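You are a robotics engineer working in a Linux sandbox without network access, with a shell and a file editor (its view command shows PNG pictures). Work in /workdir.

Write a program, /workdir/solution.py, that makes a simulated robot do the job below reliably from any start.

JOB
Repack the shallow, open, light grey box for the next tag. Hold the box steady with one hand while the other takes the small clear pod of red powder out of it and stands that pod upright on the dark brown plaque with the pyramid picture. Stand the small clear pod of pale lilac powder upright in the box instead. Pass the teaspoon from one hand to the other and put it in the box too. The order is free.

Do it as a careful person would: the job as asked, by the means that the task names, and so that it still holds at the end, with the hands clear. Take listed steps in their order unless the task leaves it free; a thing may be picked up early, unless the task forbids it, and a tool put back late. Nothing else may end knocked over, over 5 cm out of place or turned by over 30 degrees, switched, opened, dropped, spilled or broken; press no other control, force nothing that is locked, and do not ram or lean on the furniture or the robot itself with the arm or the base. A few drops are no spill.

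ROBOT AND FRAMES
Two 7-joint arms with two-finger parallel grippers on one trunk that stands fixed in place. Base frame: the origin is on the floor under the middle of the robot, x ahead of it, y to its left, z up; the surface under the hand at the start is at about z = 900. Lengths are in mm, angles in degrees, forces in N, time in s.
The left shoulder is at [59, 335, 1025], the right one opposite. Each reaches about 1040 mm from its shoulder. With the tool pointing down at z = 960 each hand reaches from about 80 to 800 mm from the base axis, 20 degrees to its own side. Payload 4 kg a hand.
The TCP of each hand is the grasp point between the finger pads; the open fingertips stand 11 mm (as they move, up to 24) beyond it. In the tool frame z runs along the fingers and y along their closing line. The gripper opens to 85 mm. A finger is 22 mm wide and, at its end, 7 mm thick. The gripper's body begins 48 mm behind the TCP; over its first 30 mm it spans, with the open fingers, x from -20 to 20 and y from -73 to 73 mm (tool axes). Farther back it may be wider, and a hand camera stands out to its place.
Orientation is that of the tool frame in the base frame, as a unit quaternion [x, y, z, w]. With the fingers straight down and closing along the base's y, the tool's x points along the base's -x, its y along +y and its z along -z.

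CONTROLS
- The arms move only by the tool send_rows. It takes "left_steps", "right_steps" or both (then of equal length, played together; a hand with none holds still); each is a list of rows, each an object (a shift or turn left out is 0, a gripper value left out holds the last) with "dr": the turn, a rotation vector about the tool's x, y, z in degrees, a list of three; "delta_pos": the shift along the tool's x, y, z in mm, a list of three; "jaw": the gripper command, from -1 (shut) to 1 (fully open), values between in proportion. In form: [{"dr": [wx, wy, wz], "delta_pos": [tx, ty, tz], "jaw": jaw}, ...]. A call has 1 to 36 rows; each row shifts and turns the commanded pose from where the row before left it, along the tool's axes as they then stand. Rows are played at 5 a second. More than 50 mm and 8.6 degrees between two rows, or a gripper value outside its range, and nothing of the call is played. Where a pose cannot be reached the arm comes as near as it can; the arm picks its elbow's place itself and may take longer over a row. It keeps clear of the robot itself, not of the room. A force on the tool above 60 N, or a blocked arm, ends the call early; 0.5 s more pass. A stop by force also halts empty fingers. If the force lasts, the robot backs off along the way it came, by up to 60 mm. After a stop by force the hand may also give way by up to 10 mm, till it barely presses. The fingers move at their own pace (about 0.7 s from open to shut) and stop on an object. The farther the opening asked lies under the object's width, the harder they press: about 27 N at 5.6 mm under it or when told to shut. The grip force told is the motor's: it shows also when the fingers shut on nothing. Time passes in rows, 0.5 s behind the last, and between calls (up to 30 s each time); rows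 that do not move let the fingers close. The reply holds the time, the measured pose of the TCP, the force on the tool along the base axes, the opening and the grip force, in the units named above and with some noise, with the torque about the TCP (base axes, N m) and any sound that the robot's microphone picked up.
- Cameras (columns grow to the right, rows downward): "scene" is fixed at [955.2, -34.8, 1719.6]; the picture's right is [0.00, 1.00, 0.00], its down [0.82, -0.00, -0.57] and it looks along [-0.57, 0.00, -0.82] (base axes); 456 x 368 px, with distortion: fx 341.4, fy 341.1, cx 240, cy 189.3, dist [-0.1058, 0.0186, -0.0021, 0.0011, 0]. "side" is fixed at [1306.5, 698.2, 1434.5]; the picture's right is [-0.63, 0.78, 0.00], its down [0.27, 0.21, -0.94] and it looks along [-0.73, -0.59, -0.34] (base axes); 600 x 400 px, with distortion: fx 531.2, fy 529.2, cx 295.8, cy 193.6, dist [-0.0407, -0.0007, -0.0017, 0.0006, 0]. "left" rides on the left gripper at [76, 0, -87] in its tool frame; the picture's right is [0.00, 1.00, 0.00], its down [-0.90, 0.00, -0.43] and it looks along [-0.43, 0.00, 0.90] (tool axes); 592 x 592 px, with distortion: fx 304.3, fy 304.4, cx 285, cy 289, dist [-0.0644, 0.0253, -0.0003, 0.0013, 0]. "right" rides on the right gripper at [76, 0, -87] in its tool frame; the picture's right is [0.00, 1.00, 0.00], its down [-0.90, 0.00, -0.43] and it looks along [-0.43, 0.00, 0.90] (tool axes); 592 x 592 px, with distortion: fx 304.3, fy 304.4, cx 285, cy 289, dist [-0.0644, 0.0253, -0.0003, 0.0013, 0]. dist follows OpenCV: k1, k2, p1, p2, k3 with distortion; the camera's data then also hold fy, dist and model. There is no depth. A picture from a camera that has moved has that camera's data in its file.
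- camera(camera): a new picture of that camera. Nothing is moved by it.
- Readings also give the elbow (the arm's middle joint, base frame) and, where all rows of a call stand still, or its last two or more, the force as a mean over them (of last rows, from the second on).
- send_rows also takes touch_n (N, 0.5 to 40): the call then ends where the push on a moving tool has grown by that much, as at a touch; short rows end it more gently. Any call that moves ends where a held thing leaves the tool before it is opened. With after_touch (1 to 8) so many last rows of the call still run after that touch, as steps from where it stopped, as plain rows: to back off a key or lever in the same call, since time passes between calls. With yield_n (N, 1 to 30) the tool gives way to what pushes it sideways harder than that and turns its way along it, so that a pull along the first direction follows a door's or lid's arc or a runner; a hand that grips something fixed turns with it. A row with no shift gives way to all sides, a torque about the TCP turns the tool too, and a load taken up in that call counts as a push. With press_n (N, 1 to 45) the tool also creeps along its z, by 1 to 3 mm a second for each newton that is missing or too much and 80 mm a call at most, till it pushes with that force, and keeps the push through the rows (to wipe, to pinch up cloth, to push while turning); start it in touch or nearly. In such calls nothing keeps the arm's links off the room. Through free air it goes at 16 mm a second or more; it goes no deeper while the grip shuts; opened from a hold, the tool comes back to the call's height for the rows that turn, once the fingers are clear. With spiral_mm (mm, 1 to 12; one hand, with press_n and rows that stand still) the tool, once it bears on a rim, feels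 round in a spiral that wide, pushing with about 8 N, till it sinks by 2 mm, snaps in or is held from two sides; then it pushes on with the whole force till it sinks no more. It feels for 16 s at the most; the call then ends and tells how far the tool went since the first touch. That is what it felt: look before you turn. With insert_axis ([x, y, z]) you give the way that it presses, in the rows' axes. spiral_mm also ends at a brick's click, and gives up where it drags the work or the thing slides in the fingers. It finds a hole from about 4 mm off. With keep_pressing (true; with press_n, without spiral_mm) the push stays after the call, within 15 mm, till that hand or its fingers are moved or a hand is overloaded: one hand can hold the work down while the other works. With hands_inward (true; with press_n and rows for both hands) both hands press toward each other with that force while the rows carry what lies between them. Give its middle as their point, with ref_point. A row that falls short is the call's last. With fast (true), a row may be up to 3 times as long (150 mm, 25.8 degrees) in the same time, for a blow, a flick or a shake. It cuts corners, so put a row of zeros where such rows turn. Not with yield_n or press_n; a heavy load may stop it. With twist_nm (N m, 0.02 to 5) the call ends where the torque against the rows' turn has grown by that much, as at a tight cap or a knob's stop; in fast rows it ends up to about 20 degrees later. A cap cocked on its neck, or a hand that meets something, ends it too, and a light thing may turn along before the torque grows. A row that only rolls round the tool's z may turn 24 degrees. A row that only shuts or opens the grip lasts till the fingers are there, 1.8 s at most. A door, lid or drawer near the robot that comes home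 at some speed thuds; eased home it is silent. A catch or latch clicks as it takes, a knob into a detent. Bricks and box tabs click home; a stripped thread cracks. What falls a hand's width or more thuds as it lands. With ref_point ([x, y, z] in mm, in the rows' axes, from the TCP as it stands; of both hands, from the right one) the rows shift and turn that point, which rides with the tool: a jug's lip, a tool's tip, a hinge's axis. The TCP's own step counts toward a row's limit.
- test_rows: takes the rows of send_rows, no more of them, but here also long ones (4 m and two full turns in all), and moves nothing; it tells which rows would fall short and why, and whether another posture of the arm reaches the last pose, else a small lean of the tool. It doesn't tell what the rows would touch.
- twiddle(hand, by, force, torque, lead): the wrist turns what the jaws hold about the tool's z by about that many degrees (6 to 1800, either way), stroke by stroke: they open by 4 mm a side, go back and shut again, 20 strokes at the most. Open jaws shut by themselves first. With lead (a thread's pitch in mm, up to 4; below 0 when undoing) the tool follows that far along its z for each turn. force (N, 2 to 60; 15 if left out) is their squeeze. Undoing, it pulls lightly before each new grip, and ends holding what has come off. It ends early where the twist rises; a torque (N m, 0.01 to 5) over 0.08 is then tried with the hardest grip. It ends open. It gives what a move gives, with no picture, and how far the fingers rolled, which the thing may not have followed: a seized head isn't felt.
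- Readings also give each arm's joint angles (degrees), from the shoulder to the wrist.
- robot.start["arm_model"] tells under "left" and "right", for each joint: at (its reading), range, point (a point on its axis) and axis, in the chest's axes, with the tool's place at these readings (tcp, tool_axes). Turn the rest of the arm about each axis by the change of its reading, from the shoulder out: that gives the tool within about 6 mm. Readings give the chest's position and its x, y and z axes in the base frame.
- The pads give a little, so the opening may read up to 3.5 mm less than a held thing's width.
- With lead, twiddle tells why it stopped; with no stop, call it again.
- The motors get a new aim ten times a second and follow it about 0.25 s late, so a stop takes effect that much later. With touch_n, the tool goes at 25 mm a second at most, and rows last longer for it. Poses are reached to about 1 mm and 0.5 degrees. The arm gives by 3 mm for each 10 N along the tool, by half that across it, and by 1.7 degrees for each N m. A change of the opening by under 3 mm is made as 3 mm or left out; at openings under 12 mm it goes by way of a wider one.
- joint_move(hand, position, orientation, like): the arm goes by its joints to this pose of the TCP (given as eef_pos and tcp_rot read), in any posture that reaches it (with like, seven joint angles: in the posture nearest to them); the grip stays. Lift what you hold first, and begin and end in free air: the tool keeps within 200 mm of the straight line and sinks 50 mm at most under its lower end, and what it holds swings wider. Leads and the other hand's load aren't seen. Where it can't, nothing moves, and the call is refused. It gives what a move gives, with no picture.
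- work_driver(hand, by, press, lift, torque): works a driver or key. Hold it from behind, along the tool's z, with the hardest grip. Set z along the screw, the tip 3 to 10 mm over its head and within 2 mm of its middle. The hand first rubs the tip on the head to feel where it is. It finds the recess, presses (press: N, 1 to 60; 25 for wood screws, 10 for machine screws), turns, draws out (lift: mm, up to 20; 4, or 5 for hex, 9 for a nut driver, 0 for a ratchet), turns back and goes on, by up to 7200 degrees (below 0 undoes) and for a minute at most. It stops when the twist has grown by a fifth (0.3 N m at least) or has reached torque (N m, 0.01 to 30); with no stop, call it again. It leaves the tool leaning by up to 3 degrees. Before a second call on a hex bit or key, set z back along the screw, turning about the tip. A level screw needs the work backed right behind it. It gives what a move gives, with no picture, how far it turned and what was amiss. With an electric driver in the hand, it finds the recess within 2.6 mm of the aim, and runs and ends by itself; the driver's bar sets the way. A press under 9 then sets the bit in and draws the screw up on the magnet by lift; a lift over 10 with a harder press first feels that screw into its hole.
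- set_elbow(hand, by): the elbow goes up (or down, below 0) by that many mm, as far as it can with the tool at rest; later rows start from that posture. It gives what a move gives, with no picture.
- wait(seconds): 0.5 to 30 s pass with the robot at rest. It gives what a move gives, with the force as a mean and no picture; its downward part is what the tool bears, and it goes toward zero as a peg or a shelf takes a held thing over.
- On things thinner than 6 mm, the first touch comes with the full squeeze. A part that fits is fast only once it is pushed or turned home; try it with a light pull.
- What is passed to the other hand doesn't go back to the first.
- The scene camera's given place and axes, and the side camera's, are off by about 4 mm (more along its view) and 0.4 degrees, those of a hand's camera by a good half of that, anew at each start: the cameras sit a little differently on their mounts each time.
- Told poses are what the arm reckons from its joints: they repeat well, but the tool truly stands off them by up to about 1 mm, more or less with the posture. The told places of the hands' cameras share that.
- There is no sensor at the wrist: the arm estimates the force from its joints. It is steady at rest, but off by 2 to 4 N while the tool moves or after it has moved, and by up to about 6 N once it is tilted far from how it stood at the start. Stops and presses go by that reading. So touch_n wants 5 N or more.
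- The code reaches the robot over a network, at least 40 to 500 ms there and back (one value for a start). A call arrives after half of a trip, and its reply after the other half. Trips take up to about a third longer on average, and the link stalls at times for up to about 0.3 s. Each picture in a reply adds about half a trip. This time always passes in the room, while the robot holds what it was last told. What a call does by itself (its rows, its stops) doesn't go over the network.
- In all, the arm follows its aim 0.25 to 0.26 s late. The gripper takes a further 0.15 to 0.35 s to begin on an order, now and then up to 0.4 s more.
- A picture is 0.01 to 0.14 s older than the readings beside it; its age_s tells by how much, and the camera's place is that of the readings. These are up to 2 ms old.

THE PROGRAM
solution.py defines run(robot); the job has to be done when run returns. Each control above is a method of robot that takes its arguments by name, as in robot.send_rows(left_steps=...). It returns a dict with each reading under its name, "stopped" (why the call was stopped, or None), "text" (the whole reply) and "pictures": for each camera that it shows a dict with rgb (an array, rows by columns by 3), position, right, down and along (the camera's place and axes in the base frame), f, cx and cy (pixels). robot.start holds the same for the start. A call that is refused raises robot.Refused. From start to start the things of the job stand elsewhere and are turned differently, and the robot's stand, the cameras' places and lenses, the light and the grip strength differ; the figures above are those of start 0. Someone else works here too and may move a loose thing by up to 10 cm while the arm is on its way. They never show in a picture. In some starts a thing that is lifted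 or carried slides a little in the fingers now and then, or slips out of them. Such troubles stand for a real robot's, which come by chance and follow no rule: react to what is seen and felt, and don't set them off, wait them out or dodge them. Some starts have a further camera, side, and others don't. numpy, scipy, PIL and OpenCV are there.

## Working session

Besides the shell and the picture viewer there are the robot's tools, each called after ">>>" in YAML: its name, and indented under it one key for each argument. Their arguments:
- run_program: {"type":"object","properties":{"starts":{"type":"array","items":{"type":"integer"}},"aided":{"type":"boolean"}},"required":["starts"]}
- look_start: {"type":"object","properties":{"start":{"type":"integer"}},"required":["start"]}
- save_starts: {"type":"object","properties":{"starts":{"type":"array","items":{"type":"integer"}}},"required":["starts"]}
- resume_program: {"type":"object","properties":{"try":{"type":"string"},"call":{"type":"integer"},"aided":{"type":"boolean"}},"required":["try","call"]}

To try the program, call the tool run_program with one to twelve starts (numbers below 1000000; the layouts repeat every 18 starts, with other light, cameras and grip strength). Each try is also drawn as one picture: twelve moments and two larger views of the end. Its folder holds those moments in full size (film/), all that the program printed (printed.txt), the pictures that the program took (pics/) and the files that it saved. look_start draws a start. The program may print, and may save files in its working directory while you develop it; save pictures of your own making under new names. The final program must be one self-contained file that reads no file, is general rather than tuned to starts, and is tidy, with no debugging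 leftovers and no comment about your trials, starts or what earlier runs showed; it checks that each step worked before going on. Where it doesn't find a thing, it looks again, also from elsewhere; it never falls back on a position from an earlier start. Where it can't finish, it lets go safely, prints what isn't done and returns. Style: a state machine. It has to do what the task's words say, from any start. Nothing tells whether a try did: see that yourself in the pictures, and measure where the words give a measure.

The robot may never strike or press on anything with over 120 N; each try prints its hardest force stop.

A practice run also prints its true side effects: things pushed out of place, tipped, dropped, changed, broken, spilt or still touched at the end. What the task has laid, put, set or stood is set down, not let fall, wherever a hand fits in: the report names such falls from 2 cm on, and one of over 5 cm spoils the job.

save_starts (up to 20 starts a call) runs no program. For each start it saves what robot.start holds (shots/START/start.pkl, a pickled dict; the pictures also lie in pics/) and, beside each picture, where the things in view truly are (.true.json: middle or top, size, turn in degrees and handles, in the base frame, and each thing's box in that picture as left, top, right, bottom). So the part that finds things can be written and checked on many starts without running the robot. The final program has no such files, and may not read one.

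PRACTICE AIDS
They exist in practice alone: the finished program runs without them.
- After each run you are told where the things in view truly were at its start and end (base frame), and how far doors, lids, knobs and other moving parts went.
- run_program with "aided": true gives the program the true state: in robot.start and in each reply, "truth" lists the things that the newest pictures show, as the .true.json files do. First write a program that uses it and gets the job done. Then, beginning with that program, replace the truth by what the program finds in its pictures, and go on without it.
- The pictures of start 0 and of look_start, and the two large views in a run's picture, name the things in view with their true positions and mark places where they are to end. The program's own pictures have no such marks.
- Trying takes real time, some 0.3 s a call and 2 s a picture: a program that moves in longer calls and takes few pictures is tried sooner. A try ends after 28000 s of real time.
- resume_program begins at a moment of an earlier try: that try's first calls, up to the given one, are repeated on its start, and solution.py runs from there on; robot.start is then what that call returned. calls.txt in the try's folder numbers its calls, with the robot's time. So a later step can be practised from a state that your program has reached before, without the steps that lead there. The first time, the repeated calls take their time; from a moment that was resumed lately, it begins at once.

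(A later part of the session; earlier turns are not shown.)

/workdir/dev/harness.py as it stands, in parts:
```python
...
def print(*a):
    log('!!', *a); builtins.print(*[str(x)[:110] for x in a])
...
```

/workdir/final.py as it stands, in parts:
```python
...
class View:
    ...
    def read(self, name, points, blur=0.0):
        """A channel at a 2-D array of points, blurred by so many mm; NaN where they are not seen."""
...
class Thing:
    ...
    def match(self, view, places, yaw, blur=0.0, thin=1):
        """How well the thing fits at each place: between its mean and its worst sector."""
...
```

View /workdir/runs/018_start232/film.png

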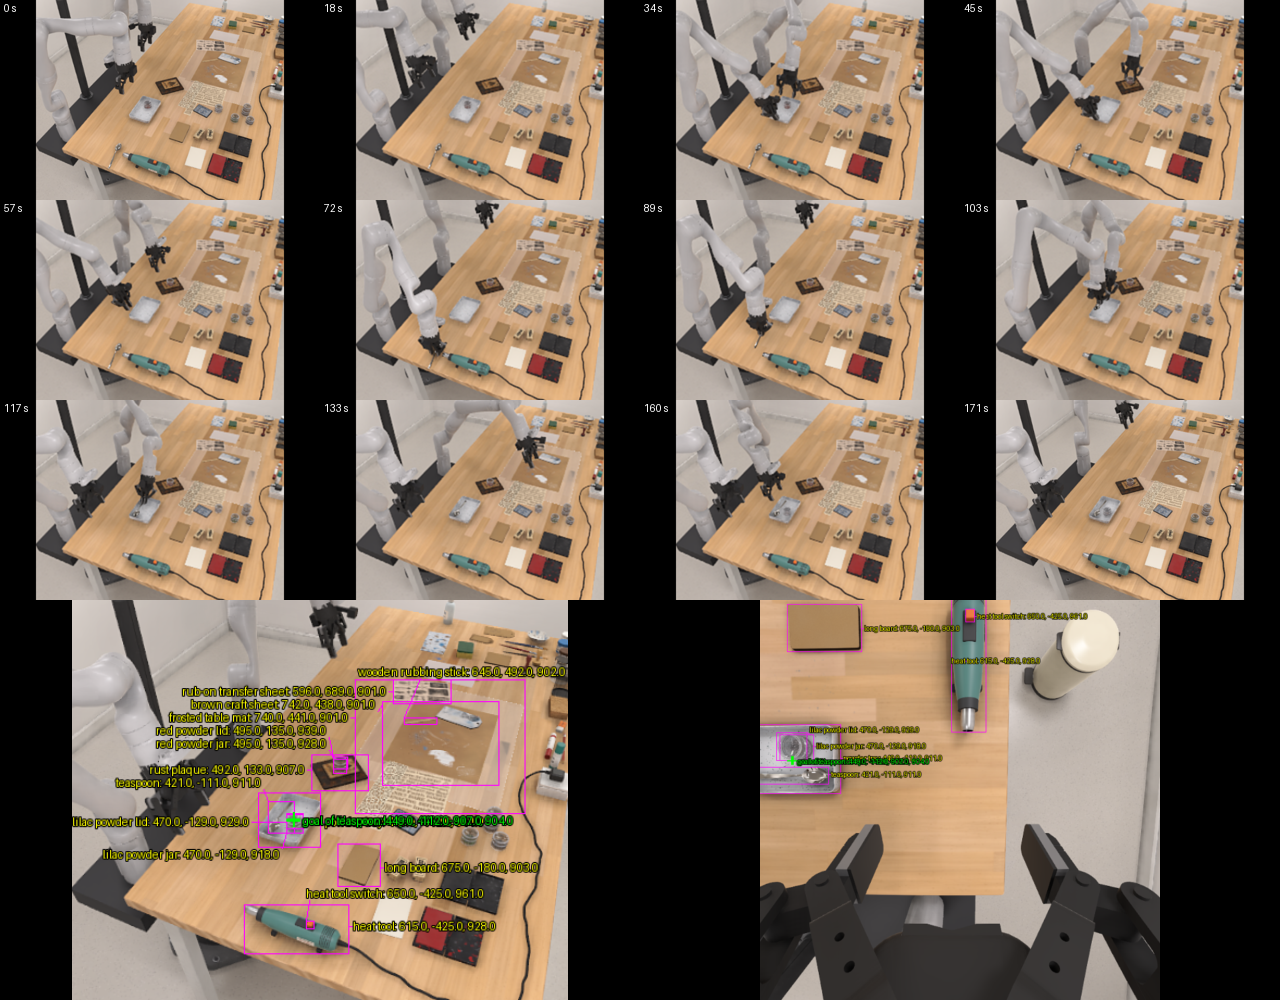

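>>> run_program:
  starts: [5003,17421,40968,77710,123457,250012,388891,514229,640077,765432,832040,999331]

```text
start 5003: the program ran to its end; ended at 180 s after 94 calls; force stops 0; side effects: none; picture: runs/019_start5003/film.png
truly, at the start (base frame, mm): powder tray middle [450.0, -110.0, 911.0], turned -90.0 degrees; red powder jar middle [450.0, -80.0, 918.0], turned -90.0 degrees; rust plaque middle [457.0, 298.0, 907.0], turned -33.0 degrees; lilac powder jar middle [815.0, 42.0, 914.0], turned 160.0 degrees; powder tray top [450.0, -110.0, 904.0], turned -90.0 degrees; teaspoon middle [411.0, -289.0, 907.0], turned -68.0 degrees; red powder lid middle [450.0, -80.0, 929.0], turned -90.0 degrees; gear stencil middle [638.0, 118.0, 901.0], its own corners [[617.0, 245.0, 902.0], [597.0, -4.0, 900.0], [659.0, -9.0, 901.0], [679.0, 240.0, 902.0]], 100% lying open; wave stencil middle [669.0, 4.0, 900.0], its own corners [[651.0, 60.0, 901.0], [647.0, -50.0, 900.0], [687.0, -51.0, 900.0], [691.0, 59.0, 901.0]], 100% lying open; word stencil middle [734.0, 146.0, 901.0], its own corners [[642.0, 229.0, 901.0], [649.0, 57.0, 900.0], [826.0, 64.0, 900.0], [820.0, 236.0, 901.0]], 100% lying open; long board middle [675.0, -180.0, 903.0], turned -90.0 degrees; blue art tile middle [738.0, 7.0, 902.0], turned -105.0 degrees
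truly, at the end (base frame, mm): powder tray middle [400.0, -100.0, 911.0], turned -90.0 degrees; red powder jar middle [455.0, 297.0, 928.0], turned -90.0 degrees; rust plaque middle [457.0, 298.0, 907.0], turned -33.0 degrees; lilac powder jar middle [422.0, -122.0, 918.0], turned 160.0 degrees; powder tray top [400.0, -100.0, 904.0], turned -90.0 degrees; teaspoon middle [374.0, -98.0, 911.0], turned -91.0 degrees; red powder lid middle [455.0, 297.0, 939.0], turned -90.0 degrees; heat tool switch middle [650.0, -425.0, 961.0], slid to 0.0 (shut 0.0, open 12.0); heat tool middle [615.0, -425.0, 928.0], turned -90.0 degrees; lilac powder lid middle [422.0, -122.0, 929.0], turned 160.0 degrees; wooden rubbing stick middle [645.0, 492.0, 902.0], turned -142.0 degrees; rub-on transfer sheet middle [596.0, 689.0, 901.0], its own corners [[474.0, 729.0, 900.0], [518.0, 587.0, 901.0], [718.0, 649.0, 902.0], [675.0, 790.0, 900.0]], 100% lying open; frosted table mat middle [740.0, 441.0, 901.0], turned -90.0 degrees; brown craft sheet middle [742.0, 438.0, 901.0], its own corners [[593.0, 639.0, 901.0], [592.0, 239.0, 901.0], [891.0, 238.0, 901.0], [892.0, 638.0, 901.0]], 100% lying open; long board middle [675.0, -180.0, 903.0], turned -90.0 degrees
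truly, parts that move: heat tool switch slides from 0 (shut) to 12 (open) mm: 0 at the start, 0 to 0 on the way, 0 at the end

start 17421: the program ran to its end; ended at 172 s after 98 calls; force stops 0; side effects: none; picture: runs/019_start17421/film.png
truly, at the start (base frame, mm): powder tray middle [500.0, -60.0, 911.0], turned -90.0 degrees; red powder jar middle [500.0, -30.0, 918.0], turned -90.0 degrees; rust plaque middle [517.0, 248.0, 907.0], turned -172.0 degrees; lilac powder jar middle [865.0, 92.0, 914.0], turned 160.0 degrees; powder tray top [500.0, -60.0, 904.0], turned -90.0 degrees; teaspoon middle [431.0, -286.0, 907.0], turned -150.0 degrees; red powder lid middle [500.0, -30.0, 929.0], turned -90.0 degrees; gear stencil middle [688.0, 168.0, 901.0], its own corners [[667.0, 295.0, 902.0], [647.0, 46.0, 900.0], [709.0, 41.0, 901.0], [729.0, 290.0, 902.0]], 100% lying open; long board middle [725.0, -130.0, 903.0], turned -90.0 degrees; heat tool middle [665.0, -375.0, 928.0], turned -90.0 degrees; heat tool switch middle [700.0, -375.0, 961.0], slid to 0.0 (shut 0.0, open 12.0); wave stencil middle [719.0, 54.0, 900.0], its own corners [[701.0, 110.0, 901.0], [697.0, 0.0, 900.0], [737.0, -1.0, 900.0], [741.0, 109.0, 901.0]], 100% lying open; word stencil middle [784.0, 196.0, 901.0], its own corners [[692.0, 279.0, 901.0], [699.0, 107.0, 900.0], [876.0, 114.0, 900.0], [870.0, 286.0, 901.0]], 100% lying open; remedy word stamp middle [820.0, -118.0, 912.0], turned -103.0 degrees; blue art tile middle [788.0, 57.0, 902.0], turned -105.0 degrees
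truly, at the end (base frame, mm): powder tray middle [500.0, -61.0, 911.0], turned -90.0 degrees; red powder jar middle [516.0, 247.0, 928.0], turned -91.0 degrees; rust plaque middle [517.0, 248.0, 907.0], turned -172.0 degrees; lilac powder jar middle [522.0, -82.0, 918.0], turned 156.0 degrees; powder tray top [500.0, -61.0, 904.0], turned -90.0 degrees; teaspoon middle [475.0, -59.0, 911.0], turned -91.0 degrees; red powder lid middle [516.0, 247.0, 939.0], turned -91.0 degrees; heat tool middle [665.0, -375.0, 928.0], turned -90.0 degrees; heat tool switch middle [700.0, -375.0, 961.0], slid to 0.0 (shut 0.0, open 12.0); lilac powder lid middle [522.0, -82.0, 929.0], turned 156.0 degrees; wooden rubbing stick middle [695.0, 542.0, 902.0], turned -142.0 degrees
truly, parts that move: heat tool switch slides from 0 (shut) to 12 (open) mm: 0 at the start, 0 to 0 on the way, 0 at the end

start 40968: the program ran to its end; ended at 163 s after 93 calls; force stops 0; side effects: none; picture: runs/019_start40968/film.png
truly, at the start (base frame, mm): powder tray middle [400.0, -110.0, 911.0], turned -90.0 degrees; red powder jar middle [400.0, -80.0, 918.0], turned -90.0 degrees; rust plaque middle [446.0, 126.0, 907.0], turned -11.0 degrees; lilac powder jar middle [765.0, 42.0, 914.0], turned 160.0 degrees; powder tray top [400.0, -110.0, 904.0], turned -90.0 degrees; teaspoon middle [528.0, -95.0, 907.0], turned 85.0 degrees; red powder lid middle [400.0, -80.0, 929.0], turned -90.0 degrees; gear stencil middle [588.0, 118.0, 901.0], its own corners [[567.0, 245.0, 902.0], [547.0, -4.0, 900.0], [609.0, -9.0, 901.0], [629.0, 240.0, 902.0]], 100% lying open; long board middle [625.0, -180.0, 903.0], turned -90.0 degrees; wave stencil middle [619.0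, 4.0, 900.0], its own corners [[601.0, 60.0, 901.0], [597.0, -50.0, 900.0], [637.0, -51.0, 900.0], [641.0, 59.0, 901.0]], 100% lying open; word stencil middle [684.0, 146.0, 901.0], its own corners [[592.0, 229.0, 901.0], [599.0, 57.0, 900.0], [776.0, 64.0, 900.0], [770.0, 236.0, 901.0]], 100% lying open; heat tool switch middle [600.0, -425.0, 961.0], slid to 0.0 (shut 0.0, open 12.0); heat tool middle [565.0, -425.0, 928.0], turned -90.0 degrees; blue art tile middle [688.0, 7.0, 902.0], turned -105.0 degrees; remedy word stamp middle [720.0, -168.0, 912.0], turned -103.0 degrees; lilac powder lid middle [765.0, 42.0, 925.0], turned 160.0 degrees
truly, at the end (base frame, mm): powder tray middle [399.0, -110.0, 911.0], turned -90.0 degrees; red powder jar middle [447.0, 126.0, 928.0], turned -90.0 degrees; rust plaque middle [446.0, 126.0, 907.0], turned -11.0 degrees; lilac powder jar middle [423.0, -134.0, 918.0], turned 160.0 degrees; powder tray top [399.0, -110.0, 904.0], turned -90.0 degrees; teaspoon middle [372.0, -109.0, 911.0], turned -90.0 degrees; heat tool switch middle [600.0, -425.0, 961.0], slid to 0.0 (shut 0.0, open 12.0); heat tool middle [565.0, -425.0, 928.0], turned -90.0 degrees; wooden rubbing stick middle [595.0, 492.0, 902.0], turned -142.0 degrees; lilac powder lid middle [423.0, -134.0, 929.0], turned 160.0 degrees; red powder lid middle [447.0, 126.0, 939.0], turned -90.0 degrees; frosted table mat middle [690.0, 441.0, 901.0], turned -90.0 degrees; brown craft sheet middle [692.0, 438.0, 901.0], its own corners [[543.0, 639.0, 901.0], [542.0, 239.0, 901.0], [841.0, 238.0, 901.0], [842.0, 638.0, 901.0]], 100% lying open; long board middle [625.0, -180.0, 903.0], turned -90.0 degrees; rub-on transfer sheet middle [546.0, 689.0, 901.0],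 its own corners [[424.0, 729.0, 900.0], [468.0, 587.0, 901.0], [668.0, 649.0, 902.0], [625.0, 790.0, 900.0]], 100% lying open; gear stencil middle [588.0, 118.0, 901.0], its own corners [[567.0, 245.0, 902.0], [547.0, -4.0, 900.0], [609.0, -9.0, 901.0], [629.0, 240.0, 902.0]], 100% lying open
truly, parts that move: heat tool switch slides from 0 (shut) to 12 (open) mm: 0 at the start, 0 to 0 on the way, 0 at the end

start 77710: the program ran to its end; ended at 173 s after 95 calls; force stops 0; side effects: none; picture: runs/019_start77710/film.png
truly, at the start (base frame, mm): powder tray middle [400.0, -160.0, 911.0], turned -90.0 degrees; red powder jar middle [400.0, -130.0, 918.0], turned -90.0 degrees; rust plaque middle [405.0, 159.0, 907.0], turned 35.0 degrees; lilac powder jar middle [765.0, -8.0, 914.0], turned 160.0 degrees; powder tray top [400.0, -160.0, 904.0], turned -90.0 degrees; teaspoon middle [355.0, -388.0, 907.0], turned -31.0 degrees; gear stencil middle [588.0, 68.0, 901.0], its own corners [[567.0, 195.0, 902.0], [547.0, -54.0, 900.0], [609.0, -59.0, 901.0], [629.0, 190.0, 902.0]], 100% lying open; red powder lid middle [400.0, -130.0, 929.0], turned -90.0 degrees; wave stencil middle [619.0, -46.0, 900.0], its own corners [[601.0, 10.0, 901.0], [597.0, -100.0, 900.0], [637.0, -101.0, 900.0], [641.0, 9.0, 901.0]], 100% lying open; word stencil middle [684.0, 96.0, 901.0], its own corners [[592.0, 179.0, 901.0], [599.0, 7.0, 900.0], [776.0, 14.0, 900.0], [770.0, 186.0, 901.0]], 100% lying open; blue art tile middle [688.0, -43.0, 902.0], turned -105.0 degrees; lilac powder lid middle [765.0, -8.0, 925.0], turned 160.0 degrees; wooden rubbing stick middle [595.0, 442.0, 902.0], turned -142.0 degrees; long board middle [625.0,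 -230.0, 903.0], turned -90.0 degrees; brown craft sheet middle [692.0, 388.0, 901.0], its own corners [[543.0, 589.0, 901.0], [542.0, 189.0, 901.0], [841.0, 188.0, 901.0], [842.0, 588.0, 901.0]], 100% lying open; frosted table mat middle [690.0, 391.0, 901.0], turned -90.0 degrees
truly, at the end (base frame, mm): powder tray middle [399.0, -162.0, 911.0], turned -89.0 degrees; red powder jar middle [405.0, 158.0, 928.0], turned -90.0 degrees; rust plaque middle [405.0, 159.0, 907.0], turned 35.0 degrees; lilac powder jar middle [421.0, -181.0, 918.0], turned 160.0 degrees; powder tray top [399.0, -162.0, 904.0], turned -89.0 degrees; teaspoon middle [371.0, -160.0, 911.0], turned -89.0 degrees; heat tool switch middle [600.0, -475.0, 961.0], slid to 0.0 (shut 0.0, open 12.0); heat tool middle [565.0, -475.0, 928.0], turned -90.0 degrees; lilac powder lid middle [421.0, -181.0, 929.0], turned 160.0 degrees; red powder lid middle [405.0, 158.0, 939.0], turned -90.0 degrees; wooden rubbing stick middle [595.0, 442.0, 902.0], turned -142.0 degrees; rub-on transfer sheet middle [546.0, 639.0, 901.0], its own corners [[424.0, 679.0, 900.0], [468.0, 537.0, 901.0], [668.0, 599.0, 902.0], [625.0, 740.0, 900.0]], 100% lying open; long board middle [625.0, -230.0, 903.0], turned -90.0 degrees; frosted table mat middle [690.0, 391.0, 901.0], turned -90.0 degrees; brown craft sheet middle [692.0, 388.0, 901.0], its own corners [[543.0, 589.0, 901.0], [542.0, 189.0, 901.0], [841.0, 188.0, 901.0], [842.0, 588.0, 901.0]], 100% lying open; painted tag middle [719.0, 515.0, 903.0], turned -100.0 degrees
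truly, parts that move: heat tool switch slides from 0 (shut) to 12 (open) mm: 0 at the start, 0 to 0 on the way, 0 at the end

start 123457: the program ran to its end; ended at 179 s after 97 calls; force stops 0; side effects: none; picture: runs/019_start123457/film.png
truly, at the start (base frame, mm): powder tray middle [400.0, -160.0, 911.0], turned -90.0 degrees; red powder jar middle [400.0, -130.0, 918.0], turned -90.0 degrees; rust plaque middle [442.0, 76.0, 907.0], turned -19.0 degrees; lilac powder jar middle [765.0, -8.0, 914.0], turned 160.0 degrees; powder tray top [400.0, -160.0, 904.0], turned -90.0 degrees; teaspoon middle [392.0, -404.0, 907.0], turned 88.0 degrees; red powder lid middle [400.0, -130.0, 929.0], turned -90.0 degrees; gear stencil middle [588.0, 68.0, 901.0], its own corners [[567.0, 195.0, 902.0], [547.0, -54.0, 900.0], [609.0, -59.0, 901.0], [629.0, 190.0, 902.0]], 100% lying open; wave stencil middle [619.0, -46.0, 900.0], its own corners [[601.0, 10.0, 901.0], [597.0, -100.0, 900.0], [637.0, -101.0, 900.0], [641.0, 9.0, 901.0]], 100% lying open; word stencil middle [684.0, 96.0, 901.0], its own corners [[592.0, 179.0, 901.0], [599.0, 7.0, 900.0], [776.0, 14.0, 900.0], [770.0, 186.0, 901.0]], 100% lying open; blue art tile middle [688.0, -43.0, 902.0], turned -105.0 degrees
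truly, at the end (base frame, mm): powder tray middle [400.0, -160.0, 911.0], turned -90.0 degrees; red powder jar middle [442.0, 75.0, 928.0], turned -90.0 degrees; rust plaque middle [442.0, 76.0, 907.0], turned -19.0 degrees; lilac powder jar middle [422.0, -183.0, 918.0], turned 160.0 degrees; powder tray top [400.0, -160.0, 904.0], turned -90.0 degrees; teaspoon middle [371.0, -158.0, 911.0], turned -91.0 degrees; heat tool switch middle [600.0, -475.0, 961.0], slid to 0.0 (shut 0.0, open 12.0); heat tool middle [565.0, -475.0, 928.0], turned -90.0 degrees; lilac powder lid middle [422.0, -183.0, 929.0], turned 160.0 degrees; wooden rubbing stick middle [595.0, 442.0, 902.0], turned -142.0 degrees; rub-on transfer sheet middle [546.0, 639.0, 901.0], its own corners [[424.0, 679.0, 900.0], [468.0, 537.0, 901.0], [668.0, 599.0, 902.0], [625.0, 740.0, 900.0]], 100% lying open; long board middle [625.0, -230.0, 903.0], turned -90.0 degrees; red powder lid middle [441.0, 75.0, 939.0], turned -90.0 degrees; frosted table mat middle [690.0, 391.0, 901.0], turned -90.0 degrees; brown craft sheet middle [692.0, 388.0, 901.0], its own corners [[543.0, 589.0, 901.0], [542.0, 189.0, 901.0], [841.0, 188.0, 901.0], [842.0, 588.0, 901.0]], 100% lying open; painted tag middle [719.0, 515.0, 903.0], turned -100.0 degrees
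truly, parts that move: heat tool switch slides from 0 (shut) to 12 (open) mm: 0 at the start, 0 to 0 on the way, 0 at the end

start 250012: the program ran to its end; ended at 159 s after 95 calls; force stops 0; side effects: none; picture: runs/019_start250012/film.png
truly, at the start (base frame, mm): powder tray middle [400.0, -110.0, 911.0], turned -90.0 degrees; red powder jar middle [400.0, -80.0, 918.0], turned -90.0 degrees; rust plaque middle [403.0, 189.0, 907.0], turned -71.0 degrees; lilac powder jar middle [765.0, 42.0, 914.0], turned 160.0 degrees; powder tray top [400.0, -110.0, 904.0], turned -90.0 degrees; teaspoon middle [533.0, -289.0, 907.0], turned -110.0 degrees; red powder lid middle [400.0, -80.0, 929.0], turned -90.0 degrees; gear stencil middle [588.0, 118.0, 901.0], its own corners [[567.0, 245.0, 902.0], [547.0, -4.0, 900.0], [609.0, -9.0, 901.0], [629.0, 240.0, 902.0]], 100% lying open; long board middle [625.0, -180.0, 903.0], turned -90.0 degrees; wave stencil middle [619.0, 4.0, 900.0], its own corners [[601.0, 60.0, 901.0], [597.0, -50.0, 900.0], [637.0, -51.0, 900.0], [641.0, 59.0, 901.0]], 100% lying open; heat tool switch middle [600.0, -425.0, 961.0], slid to 0.0 (shut 0.0, open 12.0); heat tool middle [565.0, -425.0, 928.0], turned -90.0 degrees; word stencil middle [684.0, 146.0, 901.0], its own corners [[592.0, 229.0, 901.0], [599.0, 57.0, 900.0], [776.0, 64.0, 900.0], [770.0, 236.0, 901.0]], 100% lying open
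truly, at the end (base frame, mm): powder tray middle [400.0, -110.0, 911.0], turned -90.0 degrees; red powder jar middle [405.0, 191.0, 928.0], turned -90.0 degrees; rust plaque middle [403.0, 189.0, 907.0], turned -71.0 degrees; lilac powder jar middle [421.0, -129.0, 918.0], turned 160.0 degrees; powder tray top [400.0, -110.0, 904.0], turned -90.0 degrees; teaspoon middle [373.0, -111.0, 911.0], turned -90.0 degrees; heat tool switch middle [600.0, -425.0, 961.0], slid to 0.0 (shut 0.0, open 12.0); heat tool middle [565.0, -425.0, 928.0], turned -90.0 degrees; red powder lid middle [405.0, 191.0, 939.0], turned -90.0 degrees; wooden rubbing stick middle [595.0, 492.0, 902.0], turned -142.0 degrees; lilac powder lid middle [421.0, -129.0, 929.0], turned 160.0 degrees; frosted table mat middle [690.0, 441.0, 901.0], turned -90.0 degrees; brown craft sheet middle [692.0, 438.0, 901.0], its own corners [[543.0, 639.0, 901.0], [542.0, 239.0, 901.0], [841.0, 238.0, 901.0], [842.0, 638.0, 901.0]], 100% lying open; long board middle [625.0, -180.0, 903.0], turned -90.0 degrees; rub-on transfer sheet middle [546.0, 689.0, 901.0], its own corners [[424.0, 729.0, 900.0], [468.0, 587.0, 901.0], [668.0, 649.0, 902.0], [625.0, 790.0, 900.0]], 100% lying open; gear stencil middle [588.0, 118.0, 901.0], its own corners [[567.0, 245.0, 902.0], [547.0, -4.0, 900.0], [609.0, -9.0, 901.0], [629.0, 240.0, 902.0]], 100% lying open
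truly, parts that move: heat tool switch slides from 0 (shut) to 12 (open) mm: 0 at the start, 0 to 0 on the way, 0 at the end

start 388891: the program ran to its end; ended at 158 s after 96 calls; force stops 0; side effects: none; picture: runs/019_start388891/film.png
truly, at the start (base frame, mm): powder tray middle [450.0, -110.0, 911.0], turned -90.0 degrees; red powder jar middle [450.0, -80.0, 918.0], turned -90.0 degrees; rust plaque middle [479.0, 121.0, 907.0], turned -102.0 degrees; lilac powder jar middle [815.0, 42.0, 914.0], turned 160.0 degrees; powder tray top [450.0, -110.0, 904.0], turned -90.0 degrees; teaspoon middle [539.0, -299.0, 907.0], turned -68.0 degrees; red powder lid middle [450.0, -80.0, 929.0], turned -90.0 degrees; gear stencil middle [638.0, 118.0, 901.0], its own corners [[617.0, 245.0, 902.0], [597.0, -4.0, 900.0], [659.0, -9.0, 901.0], [679.0, 240.0, 902.0]], 100% lying open; wave stencil middle [669.0, 4.0, 900.0], its own corners [[651.0, 60.0, 901.0], [647.0, -50.0, 900.0], [687.0, -51.0, 900.0], [691.0, 59.0, 901.0]], 100% lying open; long board middle [675.0, -180.0, 903.0], turned -90.0 degrees
truly, at the end (base frame, mm): powder tray middle [449.0, -110.0, 911.0], turned -90.0 degrees; red powder jar middle [477.0, 122.0, 928.0], turned -90.0 degrees; rust plaque middle [479.0, 121.0, 907.0], turned -102.0 degrees; lilac powder jar middle [471.0, -127.0, 918.0], turned 160.0 degrees; powder tray top [449.0, -110.0, 904.0], turned -90.0 degrees; teaspoon middle [421.0, -110.0, 911.0], turned -89.0 degrees; heat tool switch middle [650.0, -425.0, 961.0], slid to 0.0 (shut 0.0, open 12.0); heat tool middle [615.0, -425.0, 928.0], turned -90.0 degrees; red powder lid middle [477.0, 122.0, 939.0], turned -90.0 degrees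; lilac powder lid middle [471.0, -127.0, 929.0], turned 160.0 degrees; wooden rubbing stick middle [645.0, 492.0, 902.0], turned -142.0 degrees; rub-on transfer sheet middle [596.0, 689.0, 901.0], its own corners [[474.0, 729.0, 900.0], [518.0, 587.0, 901.0], [718.0, 649.0, 902.0], [675.0, 790.0, 900.0]], 100% lying open; frosted table mat middle [740.0, 441.0, 901.0], turned -90.0 degrees; brown craft sheet middle [742.0, 438.0, 901.0], its own corners [[593.0, 639.0, 901.0], [592.0, 239.0, 901.0], [891.0, 238.0, 901.0], [892.0, 638.0, 901.0]], 100% lying open; long board middle [675.0, -180.0, 903.0], turned -90.0 degrees
truly, parts that move: heat tool switch slides from 0 (shut) to 12 (open) mm: 0 at the start, 0 to 0 on the way, 0 at the end

start 514229: the program ran to its end; ended at 147 s after 95 calls; force stops 0; side effects: none; picture: runs/019_start514229/film.png
truly, at the start (base frame, mm): powder tray middle [450.0, -60.0, 911.0], turned -90.0 degrees; red powder jar middle [450.0, -30.0, 918.0], turned -90.0 degrees; rust plaque middle [454.0, 330.0, 907.0], turned 62.0 degrees; lilac powder jar middle [815.0, 92.0, 914.0], turned 160.0 degrees; powder tray top [450.0, -60.0, 904.0], turned -90.0 degrees; teaspoon middle [651.0, -259.0, 907.0], turned -128.0 degrees; red powder lid middle [450.0, -30.0, 929.0], turned -90.0 degrees; long board middle [675.0, -130.0, 903.0], turned -90.0 degrees; gear stencil middle [638.0, 168.0, 901.0], its own corners [[617.0, 295.0, 902.0], [597.0, 46.0, 900.0], [659.0, 41.0, 901.0], [679.0, 290.0, 902.0]], 100% lying open; heat tool middle [615.0, -375.0, 928.0], turned -90.0 degrees; heat tool switch middle [650.0, -375.0, 961.0], slid to 0.0 (shut 0.0, open 12.0); wave stencil middle [669.0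, 54.0, 900.0], its own corners [[651.0, 110.0, 901.0], [647.0, 0.0, 900.0], [687.0, -1.0, 900.0], [691.0, 109.0, 901.0]], 100% lying open
truly, at the end (base frame, mm): powder tray middle [486.0, 3.0, 911.0], turned -90.0 degrees; red powder jar middle [450.0, 331.0, 928.0], turned -91.0 degrees; rust plaque middle [454.0, 330.0, 907.0], turned 62.0 degrees; lilac powder jar middle [507.0, -17.0, 918.0], turned 157.0 degrees; powder tray top [486.0, 3.0, 904.0], turned -90.0 degrees; teaspoon middle [458.0, 1.0, 911.0], turned -89.0 degrees; red powder lid middle [450.0, 331.0, 939.0], turned -91.0 degrees; heat tool switch middle [650.0, -375.0, 961.0], slid to 0.0 (shut 0.0, open 12.0); heat tool middle [615.0, -375.0, 928.0], turned -90.0 degrees; wooden rubbing stick middle [645.0, 542.0, 902.0], turned -142.0 degrees; gear stencil middle [638.0, 168.0, 901.0], its own corners [[617.0, 295.0, 902.0], [597.0, 46.0, 900.0], [659.0, 41.0, 901.0], [679.0, 290.0, 902.0]], 100% lying open
truly, parts that move: heat tool switch slides from 0 (shut) to 12 (open) mm: 0 at the start, 0 to 0 on the way, 0 at the end

start 640077: the program ran to its end; ended at 152 s after 97 calls; force stops 0; side effects: none; picture: runs/019_start640077/film.png
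truly, at the start (base frame, mm): powder tray middle [500.0, -60.0, 911.0], turned -90.0 degrees; red powder jar middle [500.0, -30.0, 918.0], turned -90.0 degrees; rust plaque middle [517.0, 248.0, 907.0], turned -172.0 degrees; lilac powder jar middle [865.0, 92.0, 914.0], turned 160.0 degrees; powder tray top [500.0, -60.0, 904.0], turned -90.0 degrees; teaspoon middle [431.0, -286.0, 907.0], turned -150.0 degrees; red powder lid middle [500.0, -30.0, 929.0], turned -90.0 degrees; gear stencil middle [688.0, 168.0, 901.0], its own corners [[667.0, 295.0, 902.0], [647.0, 46.0, 900.0], [709.0, 41.0, 901.0], [729.0, 290.0, 902.0]], 100% lying open; wave stencil middle [719.0, 54.0, 900.0], its own corners [[701.0, 110.0, 901.0], [697.0, 0.0, 900.0], [737.0, -1.0, 900.0], [741.0, 109.0, 901.0]], 100% lying open
truly, at the end (base frame, mm): powder tray middle [500.0, -62.0, 911.0], turned -90.0 degrees; red powder jar middle [520.0, 248.0, 928.0], turned -90.0 degrees; rust plaque middle [517.0, 248.0, 907.0], turned -172.0 degrees; lilac powder jar middle [522.0, -80.0, 918.0], turned 156.0 degrees; powder tray top [500.0, -62.0, 904.0], turned -90.0 degrees; teaspoon middle [472.0, -60.0, 911.0], turned -91.0 degrees; red powder lid middle [520.0, 248.0, 939.0], turned -90.0 degrees; heat tool middle [665.0, -375.0, 928.0], turned -90.0 degrees; heat tool switch middle [700.0, -375.0, 961.0], slid to 0.0 (shut 0.0, open 12.0); lilac powder lid middle [522.0, -80.0, 929.0], turned 156.0 degrees; wooden rubbing stick middle [695.0, 542.0, 902.0], turned -142.0 degrees
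truly, parts that move: heat tool switch slides from 0 (shut) to 12 (open) mm: 0 at the start, 0 to 0 on the way, 0 at the end

start 765432: the program ran to its end; ended at 182 s after 95 calls; force stops 0; side effects: none; picture: runs/019_start765432/film.png
truly, at the start (base frame, mm): powder tray middle [400.0, -110.0, 911.0], turned -90.0 degrees; red powder jar middle [400.0, -80.0, 918.0], turned -90.0 degrees; rust plaque middle [446.0, 126.0, 907.0], turned -11.0 degrees; lilac powder jar middle [765.0, 42.0, 914.0], turned 160.0 degrees; powder tray top [400.0, -110.0, 904.0], turned -90.0 degrees; teaspoon middle [528.0, -95.0, 907.0], turned 85.0 degrees; red powder lid middle [400.0, -80.0, 929.0], turned -90.0 degrees; gear stencil middle [588.0, 118.0, 901.0], its own corners [[567.0, 245.0, 902.0], [547.0, -4.0, 900.0], [609.0, -9.0, 901.0], [629.0, 240.0, 902.0]], 100% lying open; wave stencil middle [619.0, 4.0, 900.0], its own corners [[601.0, 60.0, 901.0], [597.0, -50.0, 900.0], [637.0, -51.0, 900.0], [641.0, 59.0, 901.0]], 100% lying open; long board middle [625.0, -180.0, 903.0], turned -90.0 degrees; word stencil middle [684.0, 146.0, 901.0], its own corners [[592.0, 229.0, 901.0], [599.0, 57.0, 900.0], [776.0, 64.0, 900.0], [770.0, 236.0, 901.0]], 100% lying open; heat tool middle [565.0, -425.0, 928.0], turned -90.0 degrees; blue art tile middle [688.0, 7.0, 902.0], turned -105.0 degrees
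truly, at the end (base frame, mm): powder tray middle [400.0, -107.0, 911.0], turned -90.0 degrees; red powder jar middle [448.0, 124.0, 928.0], turned -90.0 degrees; rust plaque middle [446.0, 126.0, 907.0], turned -11.0 degrees; lilac powder jar middle [423.0, -129.0, 918.0], turned 159.0 degrees; powder tray top [400.0, -107.0, 904.0], turned -90.0 degrees; teaspoon middle [369.0, -105.0, 911.0], turned -90.0 degrees; heat tool switch middle [600.0, -425.0, 961.0], slid to 0.0 (shut 0.0, open 12.0); heat tool middle [565.0, -425.0, 928.0], turned -90.0 degrees; wooden rubbing stick middle [595.0, 492.0, 902.0], turned -142.0 degrees; lilac powder lid middle [423.0, -129.0, 929.0], turned 159.0 degrees; red powder lid middle [448.0, 124.0, 939.0], turned -90.0 degrees; frosted table mat middle [690.0, 441.0, 901.0], turned -90.0 degrees; brown craft sheet middle [692.0, 438.0, 901.0], its own corners [[543.0, 639.0, 901.0], [542.0, 239.0, 901.0], [841.0, 238.0, 901.0], [842.0, 638.0, 901.0]], 100% lying open; long board middle [625.0, -180.0, 903.0], turned -90.0 degrees; rub-on transfer sheet middle [546.0, 689.0, 901.0], its own corners [[424.0, 729.0, 900.0], [468.0, 587.0, 901.0], [668.0, 649.0, 902.0], [625.0, 790.0, 900.0]], 100% lying open; gear stencil middle [588.0, 118.0, 901.0], its own corners [[567.0, 245.0, 902.0], [547.0, -4.0, 900.0], [609.0, -9.0, 901.0], [629.0, 240.0, 902.0]], 100% lying open
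truly, parts that move: heat tool switch slides from 0 (shut) to 12 (open) mm: 0 at the start, 0 to 0 on the way, 0 at the end

start 832040: the program ran to its end; ended at 161 s after 97 calls; force stops 0; side effects: none; picture: runs/019_start832040/film.png
truly, at the start (base frame, mm): powder tray middle [500.0, -110.0, 911.0], turned -90.0 degrees; red powder jar middle [500.0, -80.0, 918.0], turned -90.0 degrees; rust plaque middle [509.0, 192.0, 907.0], turned 97.0 degrees; lilac powder jar middle [865.0, 42.0, 914.0], turned 160.0 degrees; powder tray top [500.0, -110.0, 904.0], turned -90.0 degrees; teaspoon middle [567.0, -278.0, 907.0], turned 29.0 degrees; red powder lid middle [500.0, -80.0, 929.0], turned -90.0 degrees; long board middle [725.0, -180.0, 903.0], turned -90.0 degrees; heat tool middle [665.0, -425.0, 928.0], turned -90.0 degrees; heat tool switch middle [700.0, -425.0, 961.0], slid to 0.0 (shut 0.0, open 12.0); wave stencil middle [719.0, 4.0, 900.0], its own corners [[701.0, 60.0, 901.0], [697.0, -50.0, 900.0], [737.0, -51.0, 900.0], [741.0, 59.0, 901.0]], 100% lying open; gear stencil middle [688.0, 118.0, 901.0], its own corners [[667.0, 245.0, 902.0], [647.0, -4.0, 900.0], [709.0, -9.0, 901.0], [729.0, 240.0, 902.0]], 100% lying open
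truly, at the end (base frame, mm): powder tray middle [499.0, -110.0, 911.0], turned -89.0 degrees; red powder jar middle [508.0, 191.0, 928.0], turned -90.0 degrees; rust plaque middle [509.0, 192.0, 907.0], turned 97.0 degrees; lilac powder jar middle [521.0, -130.0, 918.0], turned 160.0 degrees; powder tray top [499.0, -110.0, 904.0], turned -89.0 degrees; teaspoon middle [472.0, -110.0, 911.0], turned -90.0 degrees; red powder lid middle [508.0, 191.0, 939.0], turned -90.0 degrees; heat tool middle [665.0, -425.0, 928.0], turned -90.0 degrees; heat tool switch middle [700.0, -425.0, 961.0], slid to 0.0 (shut 0.0, open 12.0); lilac powder lid middle [521.0, -130.0, 929.0], turned 160.0 degrees; wooden rubbing stick middle [695.0, 492.0, 902.0], turned -142.0 degrees
truly, parts that move: heat tool switch slides from 0 (shut) to 12 (open) mm: 0 at the start, 0 to 0 on the way, 0 at the end

start 999331: the program ran to its end; ended at 190 s after 103 calls; force stops 0; side effects: none; picture: runs/019_start999331/film.png
truly, at the start (base frame, mm): powder tray middle [400.0, -160.0, 911.0], turned -90.0 degrees; red powder jar middle [400.0, -130.0, 918.0], turned -90.0 degrees; rust plaque middle [417.0, 182.0, 907.0], turned 86.0 degrees; lilac powder jar middle [765.0, -8.0, 914.0], turned 160.0 degrees; powder tray top [400.0, -160.0, 904.0], turned -90.0 degrees; teaspoon middle [349.0, -337.0, 907.0], turned 53.0 degrees; red powder lid middle [400.0, -130.0, 929.0], turned -90.0 degrees; long board middle [625.0, -230.0, 903.0], turned -90.0 degrees; gear stencil middle [588.0, 68.0, 901.0], its own corners [[567.0, 195.0, 902.0], [547.0, -54.0, 900.0], [609.0, -59.0, 901.0], [629.0, 190.0, 902.0]], 100% lying open; heat tool switch middle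 [600.0, -475.0, 961.0], slid to 0.0 (shut 0.0, open 12.0); heat tool middle [565.0, -475.0, 928.0], turned -90.0 degrees; wave stencil middle [619.0, -46.0, 900.0], its own corners [[601.0, 10.0, 901.0], [597.0, -100.0, 900.0], [637.0, -101.0, 900.0], [641.0, 9.0, 901.0]], 100% lying open; remedy word stamp middle [720.0, -218.0, 912.0], turned -103.0 degrees; word stencil middle [684.0, 96.0, 901.0], its own corners [[592.0, 179.0, 901.0], [598.0, 7.0, 900.0], [776.0, 14.0, 900.0], [770.0, 186.0, 901.0]], 100% lying open; blue art tile middle [688.0, -43.0, 902.0], turned -105.0 degrees; cream mount board middle [745.0, -345.0, 901.0], turned -86.0 degrees
truly, at the end (base frame, mm): powder tray middle [400.0, -162.0, 911.0], turned -90.0 degrees; red powder jar middle [418.0, 181.0, 928.0], turned -90.0 degrees; rust plaque middle [417.0, 182.0, 907.0], turned 86.0 degrees; lilac powder jar middle [421.0, -182.0, 918.0], turned 160.0 degrees; powder tray top [400.0, -162.0, 904.0], turned -90.0 degrees; teaspoon middle [379.0, -164.0, 911.0], turned -89.0 degrees; heat tool switch middle [600.0, -475.0, 961.0], slid to 0.0 (shut 0.0, open 12.0); heat tool middle [565.0, -475.0, 928.0], turned -90.0 degrees; red powder lid middle [418.0, 181.0, 939.0], turned -90.0 degrees; lilac powder lid middle [421.0, -182.0, 929.0], turned 160.0 degrees; wooden rubbing stick middle [595.0, 443.0, 902.0], turned -142.0 degrees; rub-on transfer sheet middle [546.0, 639.0, 901.0], its own corners [[424.0, 679.0, 900.0], [468.0, 537.0, 901.0], [668.0, 599.0, 902.0], [625.0, 740.0, 900.0]], 100% lying open; long board middle [625.0, -230.0, 903.0], turned -90.0 degrees; frosted table mat middle [690.0, 391.0, 901.0], turned -90.0 degrees; brown craft sheet middle [692.0, 389.0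, 901.0], its own corners [[543.0, 589.0, 901.0], [542.0, 189.0, 901.0], [841.0, 188.0, 901.0], [842.0, 588.0, 901.0]], 100% lying open; painted tag middle [719.0, 515.0, 903.0], turned -100.0 degrees
truly, parts that move: heat tool switch slides from 0 (shut) to 12 (open) mm: 0 at the start, 0 to 0 on the way, 0 at the end
TAKE_SPOON: the teaspoon is no longer between the fingers
```

View /workdir/runs/019_start514229/film.png

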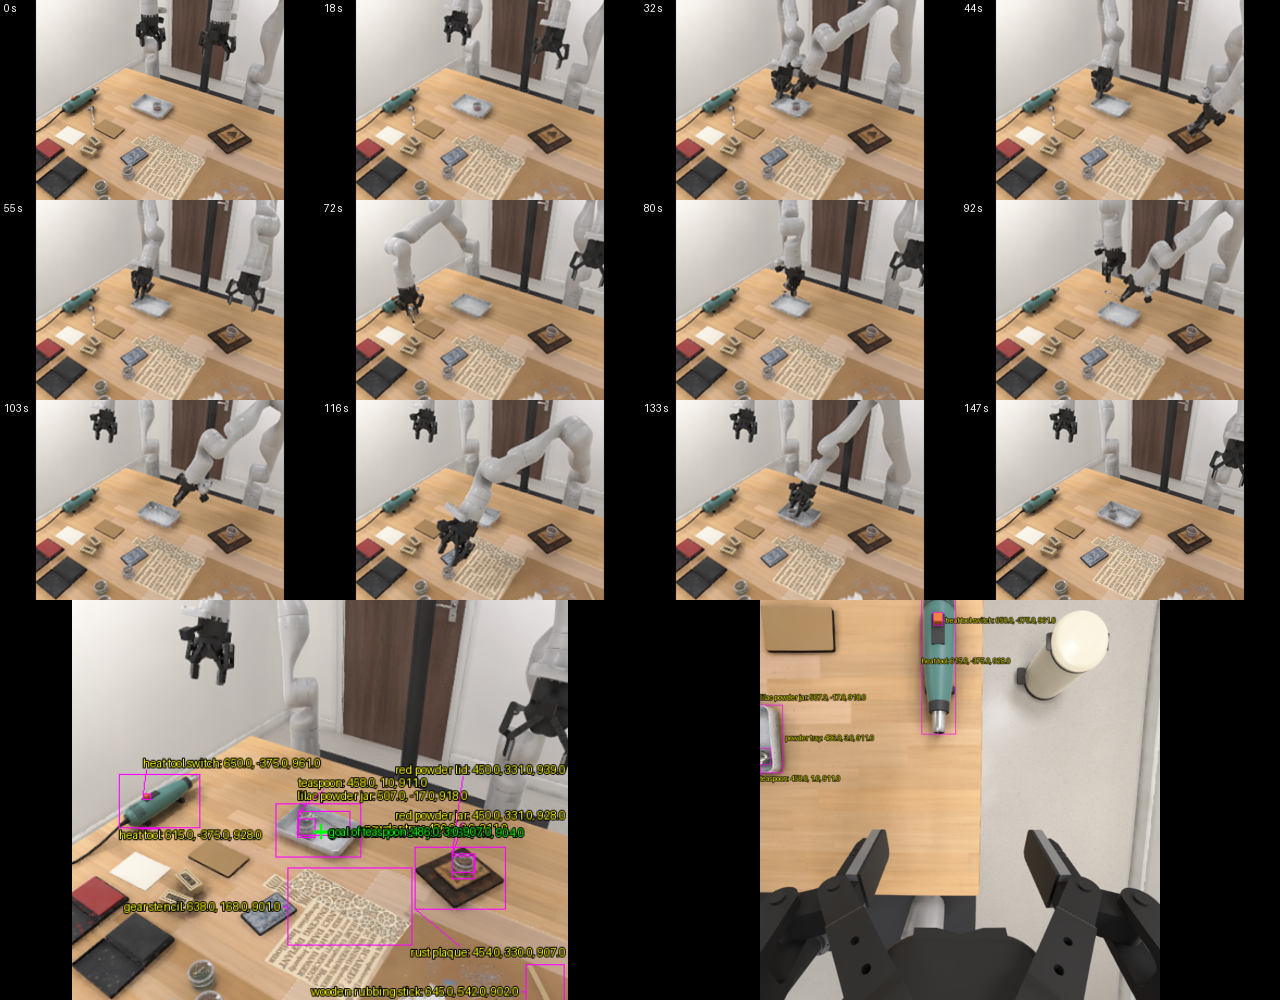

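```bash
cd /workdir && for s in 514229 5003; do echo == $s; ls runs/019_start$s runs/019_start$s/pics | head -60 | tr '\n' ' '; echo; head -30 runs/019_start$s/calls.txt | cut -c1-140; done
```

```text
== 514229
runs/019_start514229: calls.txt film film.png pics printed.txt solution.py  runs/019_start514229/pics: 000_left.json 000_left.png 000_right.json 000_right.png 000_scene.json 000_scene.png 000_side.json 000_side.png 005_left.json 005_left.png 007_left.json 007_left.png 008_right.json 008_right.png 010_right.json 010_right.png 015_right.json 015_right.png 019_left.json 019_left.png 023_left.json 023_left.png 028_left.json 028_left.png 036_left.json 036_left.png 038_left.json 038_left.png 044_right.json 044_right.png 047_right.json 047_right.png 052_right.json 052_right.png 058_right.json 058_right.png 067_right.json 067_right.png 077_left.json 077_left.png 080_left.json 080_left.png 082_left.json 082_left.png 084_left.json 084_left.png 087_left.json 087_left.png 091_left.json 091_left.png 096_left.json 
1 9.4 s joint_move
2 18.4 s joint_move
3 18.5 s camera
4 20.5 s send_rows
5 20.6 s camera
6 21.0 s camera
7 23.2 s send_rows
8 23.3 s camera
9 24.9 s send_rows
10 25.7 s send_rows
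11 27.9 s send_rows
12 28.0 s camera
13 29.3 s send_rows
14 32.1 s send_rows
15 32.2 s camera
16 33.3 s send_rows
17 34.1 s send_rows
18 36.3 s send_rows
19 36.4 s camera
20 38.4 s send_rows
21 39.4 s send_rows
22 43.0 s send_rows
23 43.1 s camera
24 44.2 s send_rows
25 47.2 s send_rows
26 48.6 s send_rows
27 50.0 s send_rows
28 52.9 s send_rows
29 53.0 s camera
30 54.0 s send_rows
== 5003
runs/019_start5003: calls.txt film film.png pics printed.txt solution.py  runs/019_start5003/pics: 000_left.json 000_left.png 000_right.json 000_right.png 000_scene.json 000_scene.png 000_side.json 000_side.png 005_left.json 005_left.png 007_left.json 007_left.png 008_right.json 008_right.png 011_right.json 011_right.png 016_right.json 016_right.png 020_left.json 020_left.png 025_left.json 025_left.png 030_left.json 030_left.png 038_left.json 038_left.png 039_left.json 039_left.png 045_right.json 045_right.png 048_right.json 048_right.png 053_right.json 053_right.png 059_right.json 059_right.png 068_right.json 068_right.png 078_left.json 078_left.png 081_left.json 081_left.png 083_left.json 083_left.png 086_left.json 086_left.png 088_left.json 088_left.png 093_left.json 093_left.png 098_left.json 
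1 9.7 s joint_move
2 19.3 s joint_move
3 19.7 s camera
4 22.1 s send_rows
5 22.5 s camera
6 23.3 s camera
7 25.9 s send_rows
8 26.3 s camera
9 28.4 s send_rows
10 29.5 s send_rows
11 32.0 s send_rows
12 32.5 s camera
13 34.2 s send_rows
14 37.6 s send_rows
15 38.0 s camera
16 39.6 s send_rows
17 40.8 s send_rows
18 43.3 s send_rows
19 43.8 s camera
20 46.3 s send_rows
21 47.7 s send_rows
22 51.8 s send_rows
23 52.2 s camera
24 53.7 s send_rows
25 57.0 s send_rows
26 58.6 s send_rows
27 60.0 s send_rows
28 63.2 s send_rows
29 63.6 s camera
30 64.3 s camera
```

```bash
cd /workdir && python3 - <<'E'
import cv2,numpy as np
fs=['runs/019_start514229/pics/058_right.png','runs/019_start514229/pics/067_right.png','runs/019_start5003/pics/059_right.png','runs/019_start5003/pics/068_right.png']
im=[cv2.resize(cv2.imread(f),(400,400)) for f in fs]
cv2.imwrite('dev/boxmove.png',np.hstack(im))
E
sed -n 48,70p runs/019_start514229/calls.txt | tr '\n' ';'; grep -l "T powder tray" runs/*/log.txt | while read f; do python3 - "$f" <<'E'
import sys,re,numpy as np
L=open(sys.argv[1]).read().split('\n');p=None;st=''
for l in L:
    if l.startswith('STATE'): st=l
    m=re.match(r'\s+T (powder tray|rust plaque) (\[.*?\])',l)
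    if m:
        p=p or {}
        c=np.array(eval(m[2]))
        if m[1] in p and np.linalg.norm(c-p[m[1]])>20: print(sys.argv[1],st,m[1],p[m[1]],c)
        p[m[1]]=c
E
done
```

```text
48 83.9 s send_rows;49 86.8 s send_rows;50 88.2 s send_rows;51 89.4 s send_rows;52 90.4 s send_rows;53 91.9 s send_rows;54 92.0 s camera;55 95.4 s send_rows;56 97.2 s send_rows;57 100.4 s send_rows;58 101.6 s send_rows;59 102.8 s send_rows;60 103.6 s send_rows;61 106.8 s send_rows;62 106.9 s camera;63 108.4 s send_rows;64 108.5 s camera;65 110.7 s send_rows;66 110.8 s camera;67 113.9 s send_rows;68 114.0 s camera;69 116.1 s send_rows;70 116.2 s camera;runs/011_start101/log.txt STATE sight_spoon powder tray [ 448. -114.  911.] [467. -61. 911.]
runs/011_start101/log.txt STATE carry_spoon powder tray [467. -61. 911.] [485. -23. 911.]
runs/011_start101/log.txt STATE carry_spoon powder tray [485. -23. 911.] [504.  12. 911.]
runs/011_start101/log.txt STATE carry_spoon powder tray [504.  12. 911.] [522.  45. 911.]
runs/011_start101/log.txt STATE carry_spoon powder tray [522.  45. 911.] [534.  85. 911.]
runs/011_start101/log.txt STATE carry_spoon rust plaque [456. 305. 907.] [464. 326. 907.]
runs/011_start101/log.txt STATE carry_spoon powder tray [534.  85. 911.] [539. 120. 911.]
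runs/011_start101/log.txt STATE check_spoon powder tray [539. 120. 911.] [538. 144. 911.]
```

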